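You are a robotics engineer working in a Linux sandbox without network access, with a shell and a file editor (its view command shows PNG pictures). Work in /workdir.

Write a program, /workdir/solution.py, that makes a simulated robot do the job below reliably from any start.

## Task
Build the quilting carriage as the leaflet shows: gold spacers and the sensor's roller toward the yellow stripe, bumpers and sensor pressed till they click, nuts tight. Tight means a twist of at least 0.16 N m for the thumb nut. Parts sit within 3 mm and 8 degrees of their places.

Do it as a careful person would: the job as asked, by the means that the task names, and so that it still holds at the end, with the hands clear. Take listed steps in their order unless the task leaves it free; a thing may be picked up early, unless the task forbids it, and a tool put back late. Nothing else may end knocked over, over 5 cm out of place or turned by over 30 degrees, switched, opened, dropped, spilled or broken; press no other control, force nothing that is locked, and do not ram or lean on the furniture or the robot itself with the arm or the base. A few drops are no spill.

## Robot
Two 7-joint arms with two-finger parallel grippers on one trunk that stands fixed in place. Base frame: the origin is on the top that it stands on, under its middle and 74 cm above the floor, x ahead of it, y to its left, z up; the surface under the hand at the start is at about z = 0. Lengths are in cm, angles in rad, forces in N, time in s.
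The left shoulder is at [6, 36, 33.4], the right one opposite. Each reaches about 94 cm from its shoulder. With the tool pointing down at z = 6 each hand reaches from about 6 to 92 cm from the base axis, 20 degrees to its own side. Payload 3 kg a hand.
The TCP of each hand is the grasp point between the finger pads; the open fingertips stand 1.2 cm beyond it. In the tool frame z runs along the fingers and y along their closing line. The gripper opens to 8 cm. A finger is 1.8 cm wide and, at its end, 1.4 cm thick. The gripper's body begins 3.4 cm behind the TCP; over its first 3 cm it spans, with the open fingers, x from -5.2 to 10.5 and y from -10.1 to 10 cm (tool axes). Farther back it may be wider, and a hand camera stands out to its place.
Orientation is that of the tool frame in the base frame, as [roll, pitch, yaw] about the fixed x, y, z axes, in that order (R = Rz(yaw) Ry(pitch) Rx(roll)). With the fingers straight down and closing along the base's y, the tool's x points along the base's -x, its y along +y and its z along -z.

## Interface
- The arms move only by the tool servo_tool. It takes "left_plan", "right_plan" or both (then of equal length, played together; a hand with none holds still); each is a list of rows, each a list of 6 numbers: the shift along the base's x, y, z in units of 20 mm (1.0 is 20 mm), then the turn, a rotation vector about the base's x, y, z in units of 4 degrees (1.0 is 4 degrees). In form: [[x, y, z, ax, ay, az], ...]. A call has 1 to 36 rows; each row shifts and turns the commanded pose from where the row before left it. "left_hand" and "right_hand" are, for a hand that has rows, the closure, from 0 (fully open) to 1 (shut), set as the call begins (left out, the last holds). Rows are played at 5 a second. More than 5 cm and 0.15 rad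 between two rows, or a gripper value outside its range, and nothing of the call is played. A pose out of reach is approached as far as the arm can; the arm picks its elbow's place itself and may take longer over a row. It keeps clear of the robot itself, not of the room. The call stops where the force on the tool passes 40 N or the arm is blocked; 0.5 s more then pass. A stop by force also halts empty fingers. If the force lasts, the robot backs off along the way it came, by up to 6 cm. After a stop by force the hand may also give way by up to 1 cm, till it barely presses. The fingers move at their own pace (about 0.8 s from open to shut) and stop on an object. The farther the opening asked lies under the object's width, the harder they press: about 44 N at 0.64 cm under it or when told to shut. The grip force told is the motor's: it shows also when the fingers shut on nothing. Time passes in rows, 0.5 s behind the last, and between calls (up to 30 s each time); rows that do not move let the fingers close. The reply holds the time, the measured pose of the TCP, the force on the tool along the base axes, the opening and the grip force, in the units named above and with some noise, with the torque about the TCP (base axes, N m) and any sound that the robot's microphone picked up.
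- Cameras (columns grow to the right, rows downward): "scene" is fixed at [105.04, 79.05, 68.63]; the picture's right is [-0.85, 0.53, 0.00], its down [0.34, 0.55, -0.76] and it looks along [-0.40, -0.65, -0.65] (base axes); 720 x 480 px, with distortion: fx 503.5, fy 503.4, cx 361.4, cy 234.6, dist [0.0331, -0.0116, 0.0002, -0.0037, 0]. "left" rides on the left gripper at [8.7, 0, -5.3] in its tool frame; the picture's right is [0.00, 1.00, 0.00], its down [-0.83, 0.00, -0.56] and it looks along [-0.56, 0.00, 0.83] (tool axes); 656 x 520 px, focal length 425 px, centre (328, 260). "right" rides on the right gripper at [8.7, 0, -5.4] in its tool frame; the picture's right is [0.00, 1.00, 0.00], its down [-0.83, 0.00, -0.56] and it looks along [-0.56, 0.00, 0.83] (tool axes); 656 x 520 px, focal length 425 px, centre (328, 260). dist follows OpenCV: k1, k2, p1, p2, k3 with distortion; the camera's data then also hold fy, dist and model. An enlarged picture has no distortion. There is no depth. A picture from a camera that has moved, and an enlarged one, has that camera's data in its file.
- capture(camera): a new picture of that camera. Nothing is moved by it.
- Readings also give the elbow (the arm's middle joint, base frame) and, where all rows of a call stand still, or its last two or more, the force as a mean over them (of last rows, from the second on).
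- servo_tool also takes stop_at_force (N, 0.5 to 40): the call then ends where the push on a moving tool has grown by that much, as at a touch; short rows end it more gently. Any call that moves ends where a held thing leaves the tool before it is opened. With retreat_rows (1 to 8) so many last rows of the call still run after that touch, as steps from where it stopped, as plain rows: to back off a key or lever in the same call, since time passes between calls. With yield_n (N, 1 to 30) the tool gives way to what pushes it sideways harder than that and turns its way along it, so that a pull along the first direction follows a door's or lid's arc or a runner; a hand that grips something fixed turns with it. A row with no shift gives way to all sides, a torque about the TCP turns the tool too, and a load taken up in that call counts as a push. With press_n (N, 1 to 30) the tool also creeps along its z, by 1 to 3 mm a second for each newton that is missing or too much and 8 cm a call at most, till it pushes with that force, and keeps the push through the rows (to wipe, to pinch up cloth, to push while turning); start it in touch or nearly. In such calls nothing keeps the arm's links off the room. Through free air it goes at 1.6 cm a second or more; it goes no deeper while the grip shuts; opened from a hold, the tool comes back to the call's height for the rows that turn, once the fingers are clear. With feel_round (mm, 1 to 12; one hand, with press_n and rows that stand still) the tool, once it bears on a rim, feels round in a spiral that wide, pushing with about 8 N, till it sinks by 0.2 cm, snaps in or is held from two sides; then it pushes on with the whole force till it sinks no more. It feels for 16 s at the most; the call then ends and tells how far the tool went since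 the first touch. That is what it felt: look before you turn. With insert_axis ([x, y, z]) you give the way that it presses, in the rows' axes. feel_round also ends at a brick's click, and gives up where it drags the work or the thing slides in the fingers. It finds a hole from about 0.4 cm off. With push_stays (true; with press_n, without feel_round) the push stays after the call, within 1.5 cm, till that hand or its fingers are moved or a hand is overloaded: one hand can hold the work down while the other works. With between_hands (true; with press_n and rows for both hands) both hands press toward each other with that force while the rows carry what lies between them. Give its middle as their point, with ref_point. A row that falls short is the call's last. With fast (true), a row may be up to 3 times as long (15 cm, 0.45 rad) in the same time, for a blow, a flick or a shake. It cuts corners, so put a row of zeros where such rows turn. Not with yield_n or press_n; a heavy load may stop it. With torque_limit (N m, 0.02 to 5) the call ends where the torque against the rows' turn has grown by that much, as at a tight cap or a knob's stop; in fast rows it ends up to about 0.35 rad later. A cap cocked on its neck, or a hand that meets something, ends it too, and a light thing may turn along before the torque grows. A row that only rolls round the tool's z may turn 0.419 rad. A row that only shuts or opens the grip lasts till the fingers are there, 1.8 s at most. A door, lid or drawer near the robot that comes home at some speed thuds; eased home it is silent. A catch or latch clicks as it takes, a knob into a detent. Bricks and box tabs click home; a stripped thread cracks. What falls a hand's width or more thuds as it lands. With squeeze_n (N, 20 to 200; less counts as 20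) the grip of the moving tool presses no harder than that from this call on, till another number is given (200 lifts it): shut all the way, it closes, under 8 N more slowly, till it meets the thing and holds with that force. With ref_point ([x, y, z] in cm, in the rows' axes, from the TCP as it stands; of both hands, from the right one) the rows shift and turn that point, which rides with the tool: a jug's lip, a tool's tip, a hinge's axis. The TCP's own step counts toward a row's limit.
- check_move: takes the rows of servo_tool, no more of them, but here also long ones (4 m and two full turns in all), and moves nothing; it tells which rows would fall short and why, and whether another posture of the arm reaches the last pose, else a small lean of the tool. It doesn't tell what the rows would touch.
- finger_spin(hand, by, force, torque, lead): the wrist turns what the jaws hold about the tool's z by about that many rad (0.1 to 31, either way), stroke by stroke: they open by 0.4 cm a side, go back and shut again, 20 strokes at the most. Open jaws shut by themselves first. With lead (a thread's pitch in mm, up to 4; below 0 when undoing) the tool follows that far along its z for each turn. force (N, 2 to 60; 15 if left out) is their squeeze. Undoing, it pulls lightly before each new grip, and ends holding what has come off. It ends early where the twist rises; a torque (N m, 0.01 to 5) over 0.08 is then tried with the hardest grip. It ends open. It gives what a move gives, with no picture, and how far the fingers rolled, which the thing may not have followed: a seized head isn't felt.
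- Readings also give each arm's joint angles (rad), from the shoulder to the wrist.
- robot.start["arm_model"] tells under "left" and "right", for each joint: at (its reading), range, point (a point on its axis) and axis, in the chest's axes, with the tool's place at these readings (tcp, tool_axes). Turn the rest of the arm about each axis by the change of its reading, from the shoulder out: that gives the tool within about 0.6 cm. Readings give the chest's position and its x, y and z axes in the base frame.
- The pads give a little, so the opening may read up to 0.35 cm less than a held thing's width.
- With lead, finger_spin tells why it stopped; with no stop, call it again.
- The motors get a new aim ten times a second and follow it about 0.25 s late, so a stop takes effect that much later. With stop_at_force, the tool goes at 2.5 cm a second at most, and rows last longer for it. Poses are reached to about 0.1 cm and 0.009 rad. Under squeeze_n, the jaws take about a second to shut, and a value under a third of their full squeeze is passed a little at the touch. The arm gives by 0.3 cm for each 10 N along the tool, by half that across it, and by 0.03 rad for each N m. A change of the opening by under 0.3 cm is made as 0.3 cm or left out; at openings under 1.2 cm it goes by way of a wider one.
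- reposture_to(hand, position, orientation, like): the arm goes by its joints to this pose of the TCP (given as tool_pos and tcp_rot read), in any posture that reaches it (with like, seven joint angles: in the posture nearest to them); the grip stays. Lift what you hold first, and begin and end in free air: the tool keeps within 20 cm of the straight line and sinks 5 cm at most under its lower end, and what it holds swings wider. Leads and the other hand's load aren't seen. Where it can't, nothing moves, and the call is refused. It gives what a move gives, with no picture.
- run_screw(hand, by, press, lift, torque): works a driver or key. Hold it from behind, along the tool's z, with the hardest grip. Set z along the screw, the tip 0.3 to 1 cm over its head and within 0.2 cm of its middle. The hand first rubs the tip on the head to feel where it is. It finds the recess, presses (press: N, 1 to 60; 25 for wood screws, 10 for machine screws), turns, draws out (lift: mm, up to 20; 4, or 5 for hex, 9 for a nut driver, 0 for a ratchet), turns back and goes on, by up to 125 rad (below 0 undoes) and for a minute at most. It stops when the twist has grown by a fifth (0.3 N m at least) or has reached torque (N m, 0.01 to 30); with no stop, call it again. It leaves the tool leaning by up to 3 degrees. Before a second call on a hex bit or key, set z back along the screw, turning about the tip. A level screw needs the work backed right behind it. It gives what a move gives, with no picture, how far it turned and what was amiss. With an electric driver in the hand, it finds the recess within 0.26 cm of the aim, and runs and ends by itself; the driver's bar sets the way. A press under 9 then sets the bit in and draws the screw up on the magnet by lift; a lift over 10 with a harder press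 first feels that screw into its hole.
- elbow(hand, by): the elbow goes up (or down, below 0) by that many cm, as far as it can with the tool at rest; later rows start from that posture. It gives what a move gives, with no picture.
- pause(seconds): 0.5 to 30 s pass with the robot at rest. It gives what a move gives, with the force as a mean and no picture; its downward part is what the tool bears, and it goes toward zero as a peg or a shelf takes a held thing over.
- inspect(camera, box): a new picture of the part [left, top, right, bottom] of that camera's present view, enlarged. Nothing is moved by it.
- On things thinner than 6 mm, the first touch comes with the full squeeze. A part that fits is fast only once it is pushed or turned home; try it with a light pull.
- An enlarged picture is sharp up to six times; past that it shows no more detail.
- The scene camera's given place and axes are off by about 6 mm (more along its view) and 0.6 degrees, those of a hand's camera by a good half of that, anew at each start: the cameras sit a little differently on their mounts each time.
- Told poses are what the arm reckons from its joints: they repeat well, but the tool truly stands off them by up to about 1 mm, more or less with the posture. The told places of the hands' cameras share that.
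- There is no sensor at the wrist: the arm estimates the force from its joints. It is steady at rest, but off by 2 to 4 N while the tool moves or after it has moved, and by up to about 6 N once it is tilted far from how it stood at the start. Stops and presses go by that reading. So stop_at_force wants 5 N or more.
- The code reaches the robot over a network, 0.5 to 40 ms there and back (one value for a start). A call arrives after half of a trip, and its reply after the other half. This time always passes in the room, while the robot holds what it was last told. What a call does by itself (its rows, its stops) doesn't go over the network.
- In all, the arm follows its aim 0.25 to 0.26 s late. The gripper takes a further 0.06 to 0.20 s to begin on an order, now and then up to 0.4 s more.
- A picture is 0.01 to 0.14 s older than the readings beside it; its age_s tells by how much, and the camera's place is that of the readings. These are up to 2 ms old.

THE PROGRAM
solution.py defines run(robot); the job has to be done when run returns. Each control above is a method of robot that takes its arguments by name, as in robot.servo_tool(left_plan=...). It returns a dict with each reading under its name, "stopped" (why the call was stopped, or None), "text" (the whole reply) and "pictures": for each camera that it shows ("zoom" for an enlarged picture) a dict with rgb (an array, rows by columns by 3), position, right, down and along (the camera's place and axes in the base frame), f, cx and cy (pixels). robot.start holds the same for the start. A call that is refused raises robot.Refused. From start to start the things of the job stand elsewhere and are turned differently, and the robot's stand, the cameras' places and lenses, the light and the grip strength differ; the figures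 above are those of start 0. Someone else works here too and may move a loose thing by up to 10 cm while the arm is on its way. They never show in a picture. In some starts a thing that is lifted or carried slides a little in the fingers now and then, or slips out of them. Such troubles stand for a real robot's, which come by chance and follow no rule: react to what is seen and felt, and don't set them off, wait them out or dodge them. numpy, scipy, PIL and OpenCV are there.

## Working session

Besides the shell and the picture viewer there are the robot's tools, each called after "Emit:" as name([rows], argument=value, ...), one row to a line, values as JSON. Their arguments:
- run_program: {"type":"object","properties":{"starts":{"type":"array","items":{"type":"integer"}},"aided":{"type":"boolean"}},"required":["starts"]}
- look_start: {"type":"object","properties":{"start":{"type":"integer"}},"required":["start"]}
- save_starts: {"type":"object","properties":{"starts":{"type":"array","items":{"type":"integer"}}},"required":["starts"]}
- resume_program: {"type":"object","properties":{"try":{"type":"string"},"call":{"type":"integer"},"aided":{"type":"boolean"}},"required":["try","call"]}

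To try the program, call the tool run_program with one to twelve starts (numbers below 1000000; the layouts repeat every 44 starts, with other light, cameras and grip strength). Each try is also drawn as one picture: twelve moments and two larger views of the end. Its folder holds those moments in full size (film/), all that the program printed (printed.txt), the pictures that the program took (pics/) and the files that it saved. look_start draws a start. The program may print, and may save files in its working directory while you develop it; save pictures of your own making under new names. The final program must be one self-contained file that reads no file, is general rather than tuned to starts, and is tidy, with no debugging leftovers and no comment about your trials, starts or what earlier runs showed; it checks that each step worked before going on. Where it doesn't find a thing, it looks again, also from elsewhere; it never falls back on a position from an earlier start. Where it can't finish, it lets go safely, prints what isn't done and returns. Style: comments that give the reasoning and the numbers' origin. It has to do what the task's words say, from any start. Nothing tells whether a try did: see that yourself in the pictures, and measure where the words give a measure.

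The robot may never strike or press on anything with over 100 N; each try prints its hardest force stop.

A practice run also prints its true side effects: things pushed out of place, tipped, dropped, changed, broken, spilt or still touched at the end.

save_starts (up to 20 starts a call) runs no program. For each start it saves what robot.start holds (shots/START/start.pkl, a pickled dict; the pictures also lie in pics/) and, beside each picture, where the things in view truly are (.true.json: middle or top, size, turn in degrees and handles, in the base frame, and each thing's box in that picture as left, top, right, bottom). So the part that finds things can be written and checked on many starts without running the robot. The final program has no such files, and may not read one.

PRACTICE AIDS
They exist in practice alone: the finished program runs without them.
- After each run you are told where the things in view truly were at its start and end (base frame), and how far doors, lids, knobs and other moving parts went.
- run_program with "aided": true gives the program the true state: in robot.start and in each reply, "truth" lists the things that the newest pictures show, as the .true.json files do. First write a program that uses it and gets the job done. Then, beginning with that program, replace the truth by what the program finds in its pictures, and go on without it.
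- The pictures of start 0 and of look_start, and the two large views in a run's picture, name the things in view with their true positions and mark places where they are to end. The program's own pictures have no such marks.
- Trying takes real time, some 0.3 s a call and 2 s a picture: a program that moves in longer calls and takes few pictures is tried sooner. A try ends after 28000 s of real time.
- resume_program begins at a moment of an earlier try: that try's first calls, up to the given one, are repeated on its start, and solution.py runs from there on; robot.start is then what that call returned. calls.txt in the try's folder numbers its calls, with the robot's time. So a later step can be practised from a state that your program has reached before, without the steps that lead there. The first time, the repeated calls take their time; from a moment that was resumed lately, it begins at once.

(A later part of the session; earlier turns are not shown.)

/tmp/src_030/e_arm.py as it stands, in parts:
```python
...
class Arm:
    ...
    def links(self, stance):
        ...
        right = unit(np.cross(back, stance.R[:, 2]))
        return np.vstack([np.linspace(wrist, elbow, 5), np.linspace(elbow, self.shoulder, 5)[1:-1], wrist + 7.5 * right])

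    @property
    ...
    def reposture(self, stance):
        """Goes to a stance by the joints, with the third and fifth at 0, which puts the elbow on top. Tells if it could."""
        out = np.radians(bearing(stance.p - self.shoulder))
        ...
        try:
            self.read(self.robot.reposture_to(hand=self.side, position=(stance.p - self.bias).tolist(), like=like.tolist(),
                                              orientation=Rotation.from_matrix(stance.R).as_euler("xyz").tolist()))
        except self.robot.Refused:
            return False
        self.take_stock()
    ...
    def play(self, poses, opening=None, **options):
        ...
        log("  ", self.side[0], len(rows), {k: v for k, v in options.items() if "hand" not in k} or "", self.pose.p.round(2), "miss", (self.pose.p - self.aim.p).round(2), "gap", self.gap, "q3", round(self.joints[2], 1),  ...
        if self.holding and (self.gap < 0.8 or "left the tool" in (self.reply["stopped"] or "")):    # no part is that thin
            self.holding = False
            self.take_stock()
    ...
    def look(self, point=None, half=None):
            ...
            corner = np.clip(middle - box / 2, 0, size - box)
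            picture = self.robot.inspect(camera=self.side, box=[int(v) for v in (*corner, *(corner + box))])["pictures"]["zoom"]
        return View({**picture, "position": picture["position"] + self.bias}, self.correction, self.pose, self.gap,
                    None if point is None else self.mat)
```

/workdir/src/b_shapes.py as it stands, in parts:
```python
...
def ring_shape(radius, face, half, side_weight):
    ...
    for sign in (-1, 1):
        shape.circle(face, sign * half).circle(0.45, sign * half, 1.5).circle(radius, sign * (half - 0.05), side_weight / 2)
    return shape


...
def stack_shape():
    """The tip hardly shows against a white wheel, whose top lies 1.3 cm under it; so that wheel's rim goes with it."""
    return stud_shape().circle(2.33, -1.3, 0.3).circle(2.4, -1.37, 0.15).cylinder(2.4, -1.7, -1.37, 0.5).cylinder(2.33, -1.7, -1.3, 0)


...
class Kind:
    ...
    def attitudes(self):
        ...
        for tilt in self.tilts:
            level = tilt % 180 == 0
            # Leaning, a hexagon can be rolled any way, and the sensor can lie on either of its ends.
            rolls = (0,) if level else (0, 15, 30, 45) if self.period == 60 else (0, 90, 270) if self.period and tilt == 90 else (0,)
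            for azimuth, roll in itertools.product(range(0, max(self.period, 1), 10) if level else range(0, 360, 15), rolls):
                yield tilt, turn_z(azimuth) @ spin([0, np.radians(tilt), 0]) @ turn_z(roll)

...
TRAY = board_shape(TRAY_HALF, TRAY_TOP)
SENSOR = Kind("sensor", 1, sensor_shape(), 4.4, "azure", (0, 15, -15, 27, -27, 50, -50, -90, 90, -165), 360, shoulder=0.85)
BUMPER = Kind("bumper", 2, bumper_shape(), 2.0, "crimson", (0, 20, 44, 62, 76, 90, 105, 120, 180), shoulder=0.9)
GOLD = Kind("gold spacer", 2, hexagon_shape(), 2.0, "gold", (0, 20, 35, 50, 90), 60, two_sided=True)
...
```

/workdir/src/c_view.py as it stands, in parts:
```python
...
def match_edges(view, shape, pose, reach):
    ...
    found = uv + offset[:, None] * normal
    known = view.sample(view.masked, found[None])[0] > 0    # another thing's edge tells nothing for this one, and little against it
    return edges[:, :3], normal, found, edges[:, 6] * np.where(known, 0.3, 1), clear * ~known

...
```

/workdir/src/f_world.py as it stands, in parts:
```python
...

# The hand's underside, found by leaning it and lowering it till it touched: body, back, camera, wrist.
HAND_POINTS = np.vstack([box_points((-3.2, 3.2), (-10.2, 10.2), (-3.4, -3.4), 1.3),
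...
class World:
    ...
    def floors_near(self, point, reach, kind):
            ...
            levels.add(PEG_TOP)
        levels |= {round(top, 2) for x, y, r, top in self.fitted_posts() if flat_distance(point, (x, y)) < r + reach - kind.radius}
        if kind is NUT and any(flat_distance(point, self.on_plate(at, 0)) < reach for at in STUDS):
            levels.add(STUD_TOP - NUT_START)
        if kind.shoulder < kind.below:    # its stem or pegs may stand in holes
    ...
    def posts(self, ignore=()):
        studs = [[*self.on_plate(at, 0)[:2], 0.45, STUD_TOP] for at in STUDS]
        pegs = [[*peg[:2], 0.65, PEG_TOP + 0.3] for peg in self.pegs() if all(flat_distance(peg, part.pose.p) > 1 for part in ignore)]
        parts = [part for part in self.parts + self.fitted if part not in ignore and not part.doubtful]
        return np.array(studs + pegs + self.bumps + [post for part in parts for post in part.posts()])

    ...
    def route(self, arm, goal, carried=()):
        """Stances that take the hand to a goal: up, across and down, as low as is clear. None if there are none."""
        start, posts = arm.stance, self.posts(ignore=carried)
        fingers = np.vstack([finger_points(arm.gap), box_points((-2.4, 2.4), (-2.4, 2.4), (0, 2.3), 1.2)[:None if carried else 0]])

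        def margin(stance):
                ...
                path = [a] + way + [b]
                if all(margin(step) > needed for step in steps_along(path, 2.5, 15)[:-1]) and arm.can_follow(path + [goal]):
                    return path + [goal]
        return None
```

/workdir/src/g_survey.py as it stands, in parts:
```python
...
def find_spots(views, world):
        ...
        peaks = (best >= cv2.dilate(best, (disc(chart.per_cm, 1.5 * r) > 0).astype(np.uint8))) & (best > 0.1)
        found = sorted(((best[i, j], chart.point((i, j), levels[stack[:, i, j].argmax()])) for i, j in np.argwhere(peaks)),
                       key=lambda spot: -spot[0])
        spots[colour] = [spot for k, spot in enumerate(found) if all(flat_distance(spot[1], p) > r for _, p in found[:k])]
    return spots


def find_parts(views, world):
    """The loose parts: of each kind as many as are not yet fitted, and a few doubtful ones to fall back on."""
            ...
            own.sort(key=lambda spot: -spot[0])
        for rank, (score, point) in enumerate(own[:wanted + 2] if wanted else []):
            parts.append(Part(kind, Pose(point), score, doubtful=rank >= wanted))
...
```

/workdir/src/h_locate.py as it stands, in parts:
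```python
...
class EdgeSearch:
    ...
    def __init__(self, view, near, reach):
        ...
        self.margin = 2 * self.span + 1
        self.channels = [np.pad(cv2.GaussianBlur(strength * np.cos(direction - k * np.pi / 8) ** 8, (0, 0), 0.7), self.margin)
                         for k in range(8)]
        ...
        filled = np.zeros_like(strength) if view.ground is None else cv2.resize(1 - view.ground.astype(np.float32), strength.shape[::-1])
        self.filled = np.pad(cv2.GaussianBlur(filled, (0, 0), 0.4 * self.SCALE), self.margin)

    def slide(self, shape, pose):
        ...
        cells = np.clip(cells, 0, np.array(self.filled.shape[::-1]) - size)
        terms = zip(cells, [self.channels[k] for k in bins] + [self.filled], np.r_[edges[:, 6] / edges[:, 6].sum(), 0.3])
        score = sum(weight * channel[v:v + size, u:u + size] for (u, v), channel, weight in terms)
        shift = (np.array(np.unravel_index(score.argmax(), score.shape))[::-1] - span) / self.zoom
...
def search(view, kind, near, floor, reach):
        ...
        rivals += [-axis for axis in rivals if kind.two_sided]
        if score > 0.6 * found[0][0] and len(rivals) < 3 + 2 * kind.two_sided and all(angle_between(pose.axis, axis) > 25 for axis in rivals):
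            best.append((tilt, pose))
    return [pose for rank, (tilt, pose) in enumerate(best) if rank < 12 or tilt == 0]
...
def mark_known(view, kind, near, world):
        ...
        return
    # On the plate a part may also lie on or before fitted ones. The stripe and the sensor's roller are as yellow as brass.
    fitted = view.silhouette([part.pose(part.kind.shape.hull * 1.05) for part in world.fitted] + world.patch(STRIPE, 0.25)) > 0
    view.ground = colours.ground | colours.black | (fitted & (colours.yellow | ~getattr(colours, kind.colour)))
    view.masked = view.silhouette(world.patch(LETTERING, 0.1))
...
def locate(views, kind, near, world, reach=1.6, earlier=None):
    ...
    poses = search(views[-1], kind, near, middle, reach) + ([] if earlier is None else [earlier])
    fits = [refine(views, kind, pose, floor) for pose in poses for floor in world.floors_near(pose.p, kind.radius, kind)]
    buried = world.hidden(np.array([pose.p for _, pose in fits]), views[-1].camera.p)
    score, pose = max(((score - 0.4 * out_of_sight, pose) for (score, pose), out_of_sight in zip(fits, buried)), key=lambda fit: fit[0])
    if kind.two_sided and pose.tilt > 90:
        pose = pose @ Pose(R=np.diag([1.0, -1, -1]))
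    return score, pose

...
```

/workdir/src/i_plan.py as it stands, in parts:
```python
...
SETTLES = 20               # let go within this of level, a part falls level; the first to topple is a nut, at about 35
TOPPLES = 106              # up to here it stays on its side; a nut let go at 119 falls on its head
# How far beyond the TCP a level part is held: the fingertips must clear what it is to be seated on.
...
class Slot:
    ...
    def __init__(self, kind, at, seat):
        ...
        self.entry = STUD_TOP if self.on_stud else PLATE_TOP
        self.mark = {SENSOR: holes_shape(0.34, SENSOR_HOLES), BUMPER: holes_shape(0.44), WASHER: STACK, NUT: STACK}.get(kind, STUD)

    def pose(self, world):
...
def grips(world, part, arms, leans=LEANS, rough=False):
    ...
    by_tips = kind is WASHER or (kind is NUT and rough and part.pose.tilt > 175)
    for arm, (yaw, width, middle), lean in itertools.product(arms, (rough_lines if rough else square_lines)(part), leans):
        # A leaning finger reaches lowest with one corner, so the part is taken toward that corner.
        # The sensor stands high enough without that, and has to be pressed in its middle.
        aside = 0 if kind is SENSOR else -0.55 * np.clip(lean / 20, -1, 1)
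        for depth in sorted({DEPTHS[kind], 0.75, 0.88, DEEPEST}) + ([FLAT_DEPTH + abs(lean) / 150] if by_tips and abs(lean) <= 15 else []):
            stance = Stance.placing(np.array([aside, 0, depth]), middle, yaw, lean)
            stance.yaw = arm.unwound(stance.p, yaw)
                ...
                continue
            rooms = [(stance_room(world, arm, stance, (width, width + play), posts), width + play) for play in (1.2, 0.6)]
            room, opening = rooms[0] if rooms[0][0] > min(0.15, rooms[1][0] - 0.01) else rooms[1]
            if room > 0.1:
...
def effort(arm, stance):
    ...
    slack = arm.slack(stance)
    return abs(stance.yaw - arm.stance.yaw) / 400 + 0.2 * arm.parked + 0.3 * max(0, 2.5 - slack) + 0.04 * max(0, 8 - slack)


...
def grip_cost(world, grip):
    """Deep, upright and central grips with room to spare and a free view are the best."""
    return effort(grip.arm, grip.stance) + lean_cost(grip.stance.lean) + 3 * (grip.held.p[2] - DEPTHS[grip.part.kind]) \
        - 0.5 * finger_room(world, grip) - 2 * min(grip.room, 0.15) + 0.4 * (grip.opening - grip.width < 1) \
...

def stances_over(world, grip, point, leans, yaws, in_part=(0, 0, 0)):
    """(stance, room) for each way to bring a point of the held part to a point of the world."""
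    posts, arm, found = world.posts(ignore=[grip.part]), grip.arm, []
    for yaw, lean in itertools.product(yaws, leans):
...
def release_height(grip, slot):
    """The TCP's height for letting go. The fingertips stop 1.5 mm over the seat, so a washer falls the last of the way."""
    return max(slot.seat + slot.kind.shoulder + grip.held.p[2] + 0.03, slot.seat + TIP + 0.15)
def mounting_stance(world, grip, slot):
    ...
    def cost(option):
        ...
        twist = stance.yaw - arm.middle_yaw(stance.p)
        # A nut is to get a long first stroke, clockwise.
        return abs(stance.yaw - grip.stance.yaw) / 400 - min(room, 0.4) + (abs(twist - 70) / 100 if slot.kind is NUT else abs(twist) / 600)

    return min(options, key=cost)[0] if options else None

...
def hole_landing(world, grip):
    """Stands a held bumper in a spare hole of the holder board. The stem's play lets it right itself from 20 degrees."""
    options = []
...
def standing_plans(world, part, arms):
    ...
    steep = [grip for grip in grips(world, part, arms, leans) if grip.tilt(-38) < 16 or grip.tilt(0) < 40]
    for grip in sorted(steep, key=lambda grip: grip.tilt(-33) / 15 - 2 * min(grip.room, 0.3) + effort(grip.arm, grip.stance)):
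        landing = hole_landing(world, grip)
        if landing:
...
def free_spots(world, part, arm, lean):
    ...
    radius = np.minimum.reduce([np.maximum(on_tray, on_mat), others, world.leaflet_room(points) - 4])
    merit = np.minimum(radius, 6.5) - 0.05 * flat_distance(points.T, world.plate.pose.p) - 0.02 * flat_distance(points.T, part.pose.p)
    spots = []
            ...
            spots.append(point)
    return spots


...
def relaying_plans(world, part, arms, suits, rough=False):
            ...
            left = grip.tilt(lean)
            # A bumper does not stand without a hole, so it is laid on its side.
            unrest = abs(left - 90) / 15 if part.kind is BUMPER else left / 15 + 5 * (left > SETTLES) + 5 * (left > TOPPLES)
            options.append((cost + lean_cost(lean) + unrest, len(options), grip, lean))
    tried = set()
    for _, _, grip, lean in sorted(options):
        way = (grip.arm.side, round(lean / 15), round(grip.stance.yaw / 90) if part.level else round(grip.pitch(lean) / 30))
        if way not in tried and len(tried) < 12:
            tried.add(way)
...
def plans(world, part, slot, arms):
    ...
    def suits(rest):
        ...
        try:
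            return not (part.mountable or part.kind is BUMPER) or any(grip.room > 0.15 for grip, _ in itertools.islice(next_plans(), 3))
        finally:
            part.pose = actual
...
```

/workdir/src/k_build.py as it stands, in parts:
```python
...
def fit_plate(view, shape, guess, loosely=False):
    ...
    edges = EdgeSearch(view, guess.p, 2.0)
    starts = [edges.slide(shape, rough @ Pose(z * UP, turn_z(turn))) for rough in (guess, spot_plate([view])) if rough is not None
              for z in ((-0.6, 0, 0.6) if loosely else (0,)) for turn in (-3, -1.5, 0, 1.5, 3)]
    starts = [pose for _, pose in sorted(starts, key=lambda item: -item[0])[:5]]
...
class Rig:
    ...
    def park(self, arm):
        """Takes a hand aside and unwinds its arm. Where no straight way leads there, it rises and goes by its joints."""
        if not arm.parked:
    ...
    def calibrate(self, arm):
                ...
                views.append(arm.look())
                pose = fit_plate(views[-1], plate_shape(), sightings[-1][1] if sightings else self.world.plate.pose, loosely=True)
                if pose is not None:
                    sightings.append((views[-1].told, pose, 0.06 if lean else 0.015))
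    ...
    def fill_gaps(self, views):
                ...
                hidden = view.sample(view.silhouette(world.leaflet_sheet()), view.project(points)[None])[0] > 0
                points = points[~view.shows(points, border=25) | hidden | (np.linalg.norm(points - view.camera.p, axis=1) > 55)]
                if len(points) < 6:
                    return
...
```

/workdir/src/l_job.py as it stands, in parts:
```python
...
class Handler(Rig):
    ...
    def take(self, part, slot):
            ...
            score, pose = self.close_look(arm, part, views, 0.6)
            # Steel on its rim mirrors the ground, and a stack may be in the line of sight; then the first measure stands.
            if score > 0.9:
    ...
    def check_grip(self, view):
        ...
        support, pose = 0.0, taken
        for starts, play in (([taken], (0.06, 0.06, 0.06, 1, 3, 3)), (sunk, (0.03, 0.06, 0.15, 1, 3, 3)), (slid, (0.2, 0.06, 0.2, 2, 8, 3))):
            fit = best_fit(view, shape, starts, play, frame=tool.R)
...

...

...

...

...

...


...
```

```bash
cd /workdir && cp -r src /tmp/src_031 && cat > /tmp/e3.py <<'EOF'
from ed import *
b='b_shapes.py'
sub(b,'''        shape.circle(face, sign * half).circle(0.45, sign * half, 1.5).circle(radius, sign * (half - 0.05), side_weight / 2)
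''','''        shape.circle(face, sign * half).circle(0.45, sign * half, 1.5)
        shape.circle(radius, sign * (half - 0.05), side_weight / 2)
''')
sub(b,'''    return stud_shape().circle(2.33, -1.3, 0.3).circle(2.4, -1.37, 0.15).cylinder(2.4, -1.7, -1.37, 0.5).cylinder(2.33, -1.7, -1.3, 0)
''','''    shape = stud_shape().circle(2.33, -1.3, 0.3).circle(2.4, -1.37, 0.15)
    return shape.cylinder(2.4, -1.7, -1.37, 0.5).cylinder(2.33, -1.7, -1.3, 0)
''')
between(b,'''            level = tilt % 180 == 0
''','''                yield tilt, turn_z(azimuth)''','''            azimuths, rolls = range(0, 360, 15), (0,)
            if tilt % 180 == 0:
                azimuths = range(0, max(self.period, 1), 10)
            elif self.period == 60:             # leaning, a hexagon can be rolled any way
                rolls = (0, 15, 30, 45)
            elif self.period and tilt == 90:    # the sensor can lie on either of its ends
                rolls = (0, 90, 270)
            for azimuth, roll in itertools.product(azimuths, rolls):
''')
sub(b,'''SENSOR = Kind("sensor", 1, sensor_shape(), 4.4, "azure", (0, 15, -15, 27, -27, 50, -50, -90, 90, -165), 360, shoulder=0.85)''',
'''SENSOR = Kind("sensor", 1, sensor_shape(), 4.4, "azure", (0, 15, -15, 27, -27, 50, -50, -90, 90, -165), 360,
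              shoulder=0.85)''')
sub('c_view.py','''    known = view.sample(view.masked, found[None])[0] > 0    # another thing's edge tells nothing for this one, and little against it
''','''    # Another thing's edge tells nothing for this one, and little against it.
    known = view.sample(view.masked, found[None])[0] > 0
''')
e='e_arm.py'
sub(e,'''        return np.vstack([np.linspace(wrist, elbow, 5), np.linspace(elbow, self.shoulder, 5)[1:-1], wrist + 7.5 * right])
''','''        upper_arm = np.linspace(elbow, self.shoulder, 5)[1:-1]
        return np.vstack([np.linspace(wrist, elbow, 5), upper_arm, wrist + 7.5 * right])
''')
sub(e,'''"""Goes to a stance by the joints, with the third and fifth at 0, which puts the elbow on top. Tells if it could."""''',
'''"""Goes to a stance by the joints, the third and fifth at 0 so that the elbow is on top. Tells if it could."""''')
sub(e,'''        try:
            self.read(self.robot.reposture_to(hand=self.side, position=(stance.p - self.bias).tolist(), like=like.tolist(),
                                              orientation=Rotation.from_matrix(stance.R).as_euler("xyz").tolist()))
''','''        angles = Rotation.from_matrix(stance.R).as_euler("xyz")
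        try:
            self.read(self.robot.reposture_to(hand=self.side, position=(stance.p - self.bias).tolist(),
                                              orientation=angles.tolist(), like=like.tolist()))
''')
sub(e,'''        if self.holding and (self.gap < 0.8 or "left the tool" in (self.reply["stopped"] or "")):    # no part is that thin
''','''        # No part is held at a gap under 0.8 cm.
        if self.holding and (self.gap < 0.8 or "left the tool" in (self.reply["stopped"] or "")):
''')
sub(e,'''            picture = self.robot.inspect(camera=self.side, box=[int(v) for v in (*corner, *(corner + box))])["pictures"]["zoom"]
''','''            reply = self.robot.inspect(camera=self.side, box=[int(v) for v in (*corner, *(corner + box))])
            picture = reply["pictures"]["zoom"]
''')
f='f_world.py'
sub(f,'''        levels |= {round(top, 2) for x, y, r, top in self.fitted_posts() if flat_distance(point, (x, y)) < r + reach - kind.radius}
''','''        levels |= {round(top, 2) for x, y, r, top in self.fitted_posts()
                   if flat_distance(point, (x, y)) < r + reach - kind.radius}
''')
sub(f,'''        pegs = [[*peg[:2], 0.65, PEG_TOP + 0.3] for peg in self.pegs() if all(flat_distance(peg, part.pose.p) > 1 for part in ignore)]
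''','''        pegs = [[*peg[:2], 0.65, PEG_TOP + 0.3] for peg in self.pegs()
                if all(flat_distance(peg, part.pose.p) > 1 for part in ignore)]
''')
sub(f,'''        start, posts = arm.stance, self.posts(ignore=carried)
        fingers = np.vstack([finger_points(arm.gap), box_points((-2.4, 2.4), (-2.4, 2.4), (0, 2.3), 1.2)[:None if carried else 0]])
''','''        start, posts, fingers = arm.stance, self.posts(ignore=carried), finger_points(arm.gap)
        if carried:    # a box that holds any of the parts
            fingers = np.vstack([fingers, box_points((-2.4, 2.4), (-2.4, 2.4), (0, 2.3), 1.2)])
''')
sub(f,'''                if all(margin(step) > needed for step in steps_along(path, 2.5, 15)[:-1]) and arm.can_follow(path + [goal]):
''','''                clear = all(margin(step) > needed for step in steps_along(path, 2.5, 15)[:-1])
                if clear and arm.can_follow(path + [goal]):
''')
sub(f,'''found by leaning it and lowering it till it touched''','''as measured by touch''')
g='g_survey.py'
sub(g,'''        found = sorted(((best[i, j], chart.point((i, j), levels[stack[:, i, j].argmax()])) for i, j in np.argwhere(peaks)),
                       key=lambda spot: -spot[0])
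        spots[colour] = [spot for k, spot in enumerate(found) if all(flat_distance(spot[1], p) > r for _, p in found[:k])]
''','''        found = [(best[i, j], chart.point((i, j), levels[stack[:, i, j].argmax()])) for i, j in np.argwhere(peaks)]
        found.sort(key=lambda spot: -spot[0])
        spots[colour] = [spot for k, spot in enumerate(found)
                         if all(flat_distance(spot[1], point) > r for _, point in found[:k])]
''')
between(g,'''def find_parts(views, world):''','''        for rank, (score, point) in enumerate(own[:wanted''','''def steel_spots(spots, kind, world):
    """Steel on a peg is a washer. Elsewhere it is rather a round spacer, unless it is the rim of a wheel."""
    wheels, own = [point for score, point in spots["white"] if score > 0.6], []
    for score, point in spots["steel"]:
        on_peg = min(flat_distance(point, peg) for peg in world.pegs()) < 1.2
        if (kind is WASHER or not on_peg) and all(flat_distance(point, wheel) > 2.6 for wheel in wheels):
            own.append((score / 2 if kind is WASHER and world.loose(ROUND) and not on_peg else score, point))
    return sorted(own, key=lambda spot: -spot[0])


def find_parts(views, world):
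    """The loose parts: of each kind as many as are not yet fitted, and a few doubtful ones to fall back on."""
    spots, parts = find_spots(views, world), []
    for kind in KINDS:
        own = steel_spots(spots, kind, world) if kind.colour == "steel" else spots[kind.colour]
        wanted = world.loose(kind)
''')
h='h_locate.py'
between(h,'''        self.channels = [np.pad(''','''        self.filled = np.pad(''','''        channels = (strength * np.cos(direction - k * np.pi / 8) ** 8 for k in range(8))
        self.channels = [np.pad(cv2.GaussianBlur(channel, (0, 0), 0.7), self.margin) for channel in channels]
        # A board's edge is stronger than dull steel's, so a part's middle earns a bonus for not being on known ground.
        filled = np.zeros_like(strength)
        if view.ground is not None:
            filled = cv2.resize(1 - view.ground.astype(np.float32), strength.shape[::-1])
''')
sub(h,'''        terms = zip(cells, [self.channels[k] for k in bins] + [self.filled], np.r_[edges[:, 6] / edges[:, 6].sum(), 0.3])
''','''        weights = np.r_[edges[:, 6] / edges[:, 6].sum(), 0.3]
        terms = zip(cells, [self.channels[k] for k in bins] + [self.filled], weights)
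''')
sub(h,'''        if score > 0.6 * found[0][0] and len(rivals) < 3 + 2 * kind.two_sided and all(angle_between(pose.axis, axis) > 25 for axis in rivals):
''','''        distinct = all(angle_between(pose.axis, axis) > 25 for axis in rivals)
        if distinct and score > 0.6 * found[0][0] and len(rivals) < 3 + 2 * kind.two_sided:
''')
sub(h,'''    # On the plate a part may also lie on or before fitted ones. The stripe and the sensor's roller are as yellow as brass.
    fitted = view.silhouette([part.pose(part.kind.shape.hull * 1.05) for part in world.fitted] + world.patch(STRIPE, 0.25)) > 0
''','''    # On the plate a part may also lie on or before fitted ones. The stripe and the roller are as yellow as brass.
    solids = [part.pose(part.kind.shape.hull * 1.05) for part in world.fitted]
    fitted = view.silhouette(solids + world.patch(STRIPE, 0.25)) > 0
''')
between(h,'''    fits = [refine(views, kind, pose, floor) for pose in poses''','''    if kind.two_sided and pose.tilt > 90''','''    fits = [refine(views, kind, pose, floor)
            for pose in poses for floor in world.floors_near(pose.p, kind.radius, kind)]
    buried = world.hidden(np.array([pose.p for _, pose in fits]), views[-1].camera.p)
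    fits = [(score - 0.4 * out_of_sight, pose) for (score, pose), out_of_sight in zip(fits, buried)]
    score, pose = max(fits, key=lambda fit: fit[0])
''')
i='i_plan.py'
sub(i,'''        self.mark = {SENSOR: holes_shape(0.34, SENSOR_HOLES), BUMPER: holes_shape(0.44), WASHER: STACK, NUT: STACK}.get(kind, STUD)
''','''        marks = {SENSOR: holes_shape(0.34, SENSOR_HOLES), BUMPER: holes_shape(0.44), WASHER: STACK, NUT: STACK}
        self.mark = marks.get(kind, STUD)
''')
sub(i,'''# up to here it stays on its side; a nut let go at 119 falls on its head''','''# up to here it stays on its side; a nut that leans farther falls on its head''')
sub(i,'''    for arm, (yaw, width, middle), lean in itertools.product(arms, (rough_lines if rough else square_lines)(part), leans):
''','''    lines = rough_lines(part) if rough else square_lines(part)
    for arm, (yaw, width, middle), lean in itertools.product(arms, lines, leans):
''')
sub(i,'''        for depth in sorted({DEPTHS[kind], 0.75, 0.88, DEEPEST}) + ([FLAT_DEPTH + abs(lean) / 150] if by_tips and abs(lean) <= 15 else []):
''','''        depths = sorted({DEPTHS[kind], 0.75, 0.88, DEEPEST})
        if by_tips and abs(lean) <= 15:
            depths.append(FLAT_DEPTH + abs(lean) / 150)    # at a lean of 15 that corner is 1 mm lower
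        for depth in depths:
''')
sub(i,'''            rooms = [(stance_room(world, arm, stance, (width, width + play), posts), width + play) for play in (1.2, 0.6)]
''','''            rooms = [(stance_room(world, arm, stance, (width, gap), posts), gap) for gap in (width + 1.2, width + 0.6)]
''')
sub(i,'''    return abs(stance.yaw - arm.stance.yaw) / 400 + 0.2 * arm.parked + 0.3 * max(0, 2.5 - slack) + 0.04 * max(0, 8 - slack)
''','''    cramped = 0.3 * max(0, 2.5 - slack) + 0.04 * max(0, 8 - slack)
    return abs(stance.yaw - arm.stance.yaw) / 400 + 0.2 * arm.parked + cramped
''')
between(i,'''    return effort(grip.arm, grip.stance) + lean_cost(grip.stance.lean) + 3''','''

def stances_over''','''    shallow = 3 * (grip.held.p[2] - DEPTHS[grip.part.kind])
    tight = 0.4 * (grip.opening - grip.width < 1) - 0.5 * finger_room(world, grip) - 2 * min(grip.room, 0.15)
    askew = abs(grip.held.p[0]) + grip.width / 2 if grip.rough else 0
    blind = world.screened(grip.origin.p, grip.stance.pose(CAMERA_AT) + 5 * UP)
    return effort(grip.arm, grip.stance) + lean_cost(grip.stance.lean) + shallow + tight + askew + blind
''')
sub(i,'''"""The TCP's height for letting go. The fingertips stop 1.5 mm over the seat, so a washer falls the last of the way."""''',
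'''"""The TCP's height for letting go. The fingertips stop 1.5 mm over the seat; a washer slides down the rest."""''')
sub(i,'''        # A nut is to get a long first stroke, clockwise.
        return abs(stance.yaw - grip.stance.yaw) / 400 - min(room, 0.4) + (abs(twist - 70) / 100 if slot.kind is NUT else abs(twist) / 600)
''','''        # A nut is to get a long first stroke, clockwise.
        wound = abs(twist - 70) / 100 if slot.kind is NUT else abs(twist) / 600
        return abs(stance.yaw - grip.stance.yaw) / 400 - min(room, 0.4) + wound
''')
sub(i,'''"""Stands a held bumper in a spare hole of the holder board. The stem's play lets it right itself from 20 degrees."""''',
'''"""Stands a held bumper in a spare hole of the holder board, in which it rights itself from 20 degrees."""''')
sub(i,'''    for grip in sorted(steep, key=lambda grip: grip.tilt(-33) / 15 - 2 * min(grip.room, 0.3) + effort(grip.arm, grip.stance)):
''','''    steep.sort(key=lambda grip: grip.tilt(-33) / 15 - 2 * min(grip.room, 0.3) + effort(grip.arm, grip.stance))
    for grip in steep:
''')
between(i,'''    merit = np.minimum(radius, 6.5)''','''    return spots
''','''    way = 0.05 * flat_distance(points.T, world.plate.pose.p) + 0.02 * flat_distance(points.T, part.pose.p)
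    spots = []
    for k in np.argsort(way - np.minimum(radius, 6.5)):
        point = points[k]
        if radius[k] < part.kind.radius + 2 or any(flat_distance(point, other) <= 5 for other in spots + [part.pose.p]):
            continue
        yaws = arm.middle_yaw(point) + np.array([-135, -45, 45, 135])
        if any(arm.slack(Stance(point + 5 * UP, yaw, lean)) > 2 for yaw in yaws):
            spots.append(point)
        if len(spots) == 14:
            break
''')
sub(i,'''            # A bumper does not stand without a hole, so it is laid on its side.
            unrest = abs(left - 90) / 15 if part.kind is BUMPER else left / 15 + 5 * (left > SETTLES) + 5 * (left > TOPPLES)
''','''            if part.kind is BUMPER:    # it does not stand without a hole, so it is laid on its side
                unrest = abs(left - 90) / 15
            else:
                unrest = left / 15 + 5 * (left > SETTLES) + 5 * (left > TOPPLES)
''')
sub(i,'''        way = (grip.arm.side, round(lean / 15), round(grip.stance.yaw / 90) if part.level else round(grip.pitch(lean) / 30))
''','''        # Finding landings takes time, so only the best of each family of like options is worked out.
        way = (grip.arm.side, round(lean / 15), round(grip.stance.yaw / 90 if part.level else grip.pitch(lean) / 30))
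''')
sub(i,'''            return not (part.mountable or part.kind is BUMPER) or any(grip.room > 0.15 for grip, _ in itertools.islice(next_plans(), 3))
''','''            last_stop = part.mountable or part.kind is BUMPER
            return not last_stop or any(grip.room > 0.15 for grip, _ in itertools.islice(next_plans(), 3))
''')
k='k_build.py'
sub(k,'''    starts = [edges.slide(shape, rough @ Pose(z * UP, turn_z(turn))) for rough in (guess, spot_plate([view])) if rough is not None
''','''    guesses = [pose for pose in (guess, spot_plate([view])) if pose is not None]
    starts = [edges.slide(shape, rough @ Pose(z * UP, turn_z(turn))) for rough in guesses
''')
sub(k,'''"""Takes a hand aside and unwinds its arm. Where no straight way leads there, it rises and goes by its joints."""''',
'''"""Takes a hand aside and unwinds its arm. With no straight way there, it rises and goes by its joints."""''')
sub(k,'''            if arm.slack(stance) > 0.5 and all(angle_between(eye - point, view.camera.p - point) > 18 for view in unlike) \\
                    and self.world.hand_room(arm, stance, posts) > 1.5:
''','''            new_side = all(angle_between(eye - point, view.camera.p - point) > 18 for view in unlike)
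            if new_side and arm.slack(stance) > 0.5 and self.world.hand_room(arm, stance, posts) > 1.5:
''')
sub(k,'''                pose = fit_plate(views[-1], plate_shape(), sightings[-1][1] if sightings else self.world.plate.pose, loosely=True)
''','''                guess = sightings[-1][1] if sightings else self.world.plate.pose
                pose = fit_plate(views[-1], plate_shape(), guess, loosely=True)
''')
sub(k,'''                points = points[~view.shows(points, border=25) | hidden | (np.linalg.norm(points - view.camera.p, axis=1) > 55)]
''','''                far = np.linalg.norm(points - view.camera.p, axis=1) > 55    # under 8 px to the cm
                points = points[~view.shows(points, border=25) | hidden | far]
''')
l='l_job.py'
sub(l,'''# Steel on its rim mirrors the ground, and a stack may be in the line of sight; then the first measure stands.''',
'''# Steel on its rim mirrors the ground, and a stack may block the view; then the first measure stands.''')
sub(l,'''        for starts, play in (([taken], (0.06, 0.06, 0.06, 1, 3, 3)), (sunk, (0.03, 0.06, 0.15, 1, 3, 3)), (slid, (0.2, 0.06, 0.2, 2, 8, 3))):
''','''        for starts, play in (([taken], (0.06, 0.06, 0.06, 1, 3, 3)), (sunk, (0.03, 0.06, 0.15, 1, 3, 3)),
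                             (slid, (0.2, 0.06, 0.2, 2, 8, 3))):
''')
sub(l,'''            goal = Stance.placing(grip.held(STEM_TIP), hole + farther * unit(ray * [1, 1, 0]), landing.stance.yaw, landing.stance.lean)
''','''            point = hole + farther * unit(ray * [1, 1, 0])
            goal = Stance.placing(grip.held(STEM_TIP), point, landing.stance.yaw, landing.stance.lean)
''')
sub(l,'''                return log("stem", farther, hole - landing.hole)
''','''                log("stem", farther, hole - landing.hole)
                return
''')
sub(l,'''        lean = min(range(-30, 41, 10), key=lambda lean: abs(lean) if grip.part.kind is BUMPER or grip.rough else grip.tilt(lean))
''','''        lean = 0 if grip.part.kind is BUMPER or grip.rough else min(range(-30, 41, 10), key=grip.tilt)
''')
sub(l,'''        """Finds and measures the handiest part for a slot. One that is unaccounted for may lie in the way, so it comes first."""
''','''        """Finds and measures the handiest part for a slot, after looking for any that may have fallen in the way."""
''')
sub(l,'''TORQUE = 0.28    # N m: the task's 0.16 and the 0.1 by which the wrist's reading may be off; the fingers slip at 0.3 to 0.4''',
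'''TORQUE = 0.28    # N m: the task's 0.16 and the 0.1 that the wrist's reading may be off; the fingers slip from 0.3''')
sub(l,'''"""Feels round with a part that stands on a rim, which leaves the hand over `height`. Tells whether it went in."""''',
'''"""Feels round with a part that stands on a rim and so keeps the hand over `height`. Tells if it went in."""''')
sub(l,'''"""Runs the nut between the fingers down about `way` rad, tightens it and lifts off. `seat` is the TCP's last place."""''',
'''"""Runs the held nut down about `way` rad, till the TCP is at `seat`, then tightens it and lifts off."""''')
sub(l,'''        starts = [edges.slide(kind.shape, seated @ Pose(R=turn_z(turn)))[1] for turn in ((0, 15, 30, 45) if kind is GOLD else (0,))]
''','''        turns = (0, 15, 30, 45) if kind is GOLD else (0,)
        starts = [edges.slide(kind.shape, seated @ Pose(R=turn_z(turn)))[1] for turn in turns]
''')
sub(l,'''            starts = [Pose([at[0] + x, at[1] + y, z]) for at in (pose.p, seated.p) for x, y in itertools.product((0, -0.3, 0.3), repeat=2)]
            seen, axis = best_fit(view, shape, starts, flat)
            log("axis", round(seen, 2), round(flat_distance(axis.p, pose.p), 2))
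''','''            starts = [Pose([at[0] + x, at[1] + y, z])
                      for at in (pose.p, seated.p) for x, y in itertools.product((0, -0.3, 0.3), repeat=2)]
            axis = best_fit(view, shape, starts, flat)[1]
            log("axis", round(flat_distance(axis.p, pose.p), 2))
''')
s=open('src/l_job.py').read()
s=s[:s.index('    def build(self):')]+'''    def build(self):
        """Works through the leaflet as far as it gets; each step needs the one before it."""
        left, right = self.arms
        preparations = (self.find_plate, lambda: self.calibrate(right), lambda: self.calibrate(left), self.survey)
        if all(self.insist(step, 3) for step in preparations):
            while self.todo and self.insist(lambda: self.fit(self.todo[0]), 10):
                print(f"fitted: {self.todo.pop(0)}")


def run(robot):
    job = Job(robot)
    try:
        job.build()
    finally:
        if not job.insist(job.withdraw, 3):
            print("the hands could not be taken clear")
        log("GIVEUP" if job.todo else "DONE", round(time.time() - T0))
        print("not done: " + "; ".join(map(str, job.todo)) if job.todo else "the carriage is built")
'''
open('src/l_job.py','w').write(s)
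sub(l,'''        super().__init__(robot)
        self.placed = None''','''        super().__init__(robot)
        self.todo = leaflet_order()
        self.placed = None''')
sub(l,'''            except (Trouble, self.robot.Refused) as new:
''','''            except (Trouble, self.robot.Refused, ValueError, cv2.error) as new:    # the last two: a fit has run wild
''')
EOF
cat ed.py; PYTHONPATH=. python /tmp/e3.py && ./build.sh && for f in src/[b-w]_*.py; do awk -v f=$(basename $f) 'length>120 && !/^ *(log|show)\(/ {print substr(f,1,1)":"NR": "$0}' $f; done
```

```text
def sub(f,a,b,n=1):
    s=open('/workdir/src/'+f).read(); assert s.count(a)>=1,(f,a); open('/workdir/src/'+f,'w').write(s.replace(a,b) if n==0 else s.replace(a,b,n))
def between(f,a,b,new):
    s=open('/workdir/src/'+f).read(); i=s.index(a); j=s.index(b,i+1) if b else len(s); open('/workdir/src/'+f,'w').write(s[:i]+new+s[j:])
```

```bash
cd /workdir && cat > final.py <<'EOF'
import glob,re,ast,collections
parts=[]
for f in sorted(glob.glob('src/[a-w]_*.py')):
    if 'a_log' in f: continue
    parts.append('\n'.join(l for l in open(f).read().split('\n') if not re.match(r'\s*(log|show)\(',l)).strip('\n'))
s='\n\n\n'.join(parts)+'\n'
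tree=ast.parse(s); open('solution.py','w').write(s)
uses=collections.Counter(n.id for n in ast.walk(tree) if isinstance(n,ast.Name) and isinstance(n.ctx,ast.Load))
uses.update(n.attr for n in ast.walk(tree) if isinstance(n,ast.Attribute) and isinstance(n.ctx,ast.Load))
for n in ast.walk(tree):
    if isinstance(n,(ast.FunctionDef,ast.ClassDef)) and not uses[n.name] and not n.name.startswith('__'): print('unused def',n.name)
    if isinstance(n,ast.Attribute) and isinstance(n.ctx,ast.Store) and not uses[n.attr] and n.attr not in('azure','crimson','gold','steel','white','purple','pale','dark'): print('unused attr',n.attr)
    if isinstance(n,ast.FunctionDef):
        loads={m.id for m in ast.walk(n) if isinstance(m,ast.Name) and isinstance(m.ctx,ast.Load)}
        for m in ast.walk(n):
            if isinstance(m,ast.Name) and isinstance(m.ctx,ast.Store) and m.id not in loads and m.id!='_': print('unused var',n.name,m.id)
        for a in n.args.args:
            if a.arg not in loads and a.arg!='self': print('unused arg',n.name,a.arg)
for n in tree.body:
    if isinstance(n,ast.Assign):
        for m in ast.walk(n):
            if isinstance(m,ast.Name) and isinstance(m.ctx,ast.Store) and not uses[m.id]: print('unused const',m.id)
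import builtins
defined={n.id for n in ast.walk(tree) if isinstance(n,ast.Name) and isinstance(n.ctx,ast.Store)}|{n.name for n in ast.walk(tree) if isinstance(n,(ast.FunctionDef,ast.ClassDef,ast.ExceptHandler))}|{n.arg for n in ast.walk(tree) if isinstance(n,ast.arg)}|set(dir(builtins))|{'np','cv2','itertools','least_squares','Rotation'}
print('undefined',{n.id for n in ast.walk(tree) if isinstance(n,ast.Name)}-defined, len(s.split('\n')),'lines')
EOF
python final.py; grep -n "truth\|open(\|time\." solution.py | head; python t7.py 3 25 > /tmp/new7; mv src /tmp/src_new; cp -r /tmp/src_031 src; python t7.py 3 25 > /tmp/old7; rm -r src; mv /tmp/src_new src; diff <(sed 's/ [0-9.]*s$//' /tmp/old7) <(sed 's/ [0-9.]*s$//' /tmp/new7) && echo same; wc -l /tmp/new7
```

```text
unused def run
undefined set() 2297 lines
same
32 /tmp/new7
```

```bash
cd /workdir && for r in $(ls runs | cut -c1-3 | sort -u | tail -14); do echo -n "$r: "; for d in runs/${r}_start*; do s=${d##*start}; n=$(grep -c "^VERIFY" $d/log.txt 2>/dev/null); echo -n "$((s%44))($n) "; done; echo; done; ./build.sh
```

```text
017: 0(8) 7(5) 
018: 0() 
019: 0(0) 
020: 0(0) 
021: 11(18) 20(18) 25(19) 3(2) 32(19) 42(9) 0(19) 7(18) 
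022: 42(0) 
023: 11(6) 15(6) 16(6) 20(6) 24(6) 29(6) 3(5) 31(6) 41(6) 42(0) 7(6) 8(6) 
024: 12(19) 2(19) 4(19) 3(19) 5(19) 7(19) 11(19) 6(19) 16(0) 20(19) 42(19) 9(19) 
025: 13(1) 14(1) 16(1) 42(1) 16(0) 8(1) 
026: 17(4) 18(4) 
027: 17(0) 
028: 18(0) 
029: 15(18) 19(20) 21(20) 22(17) 23(20) 24(21) 26(18) 27(19) 28(22) 29(18) 30(17) 31(18) 
030: 33(19) 34(20) 35(17) 36(21) 37(19) 38(19) 39(24) 40(20) 43(10) 41(20) 
```

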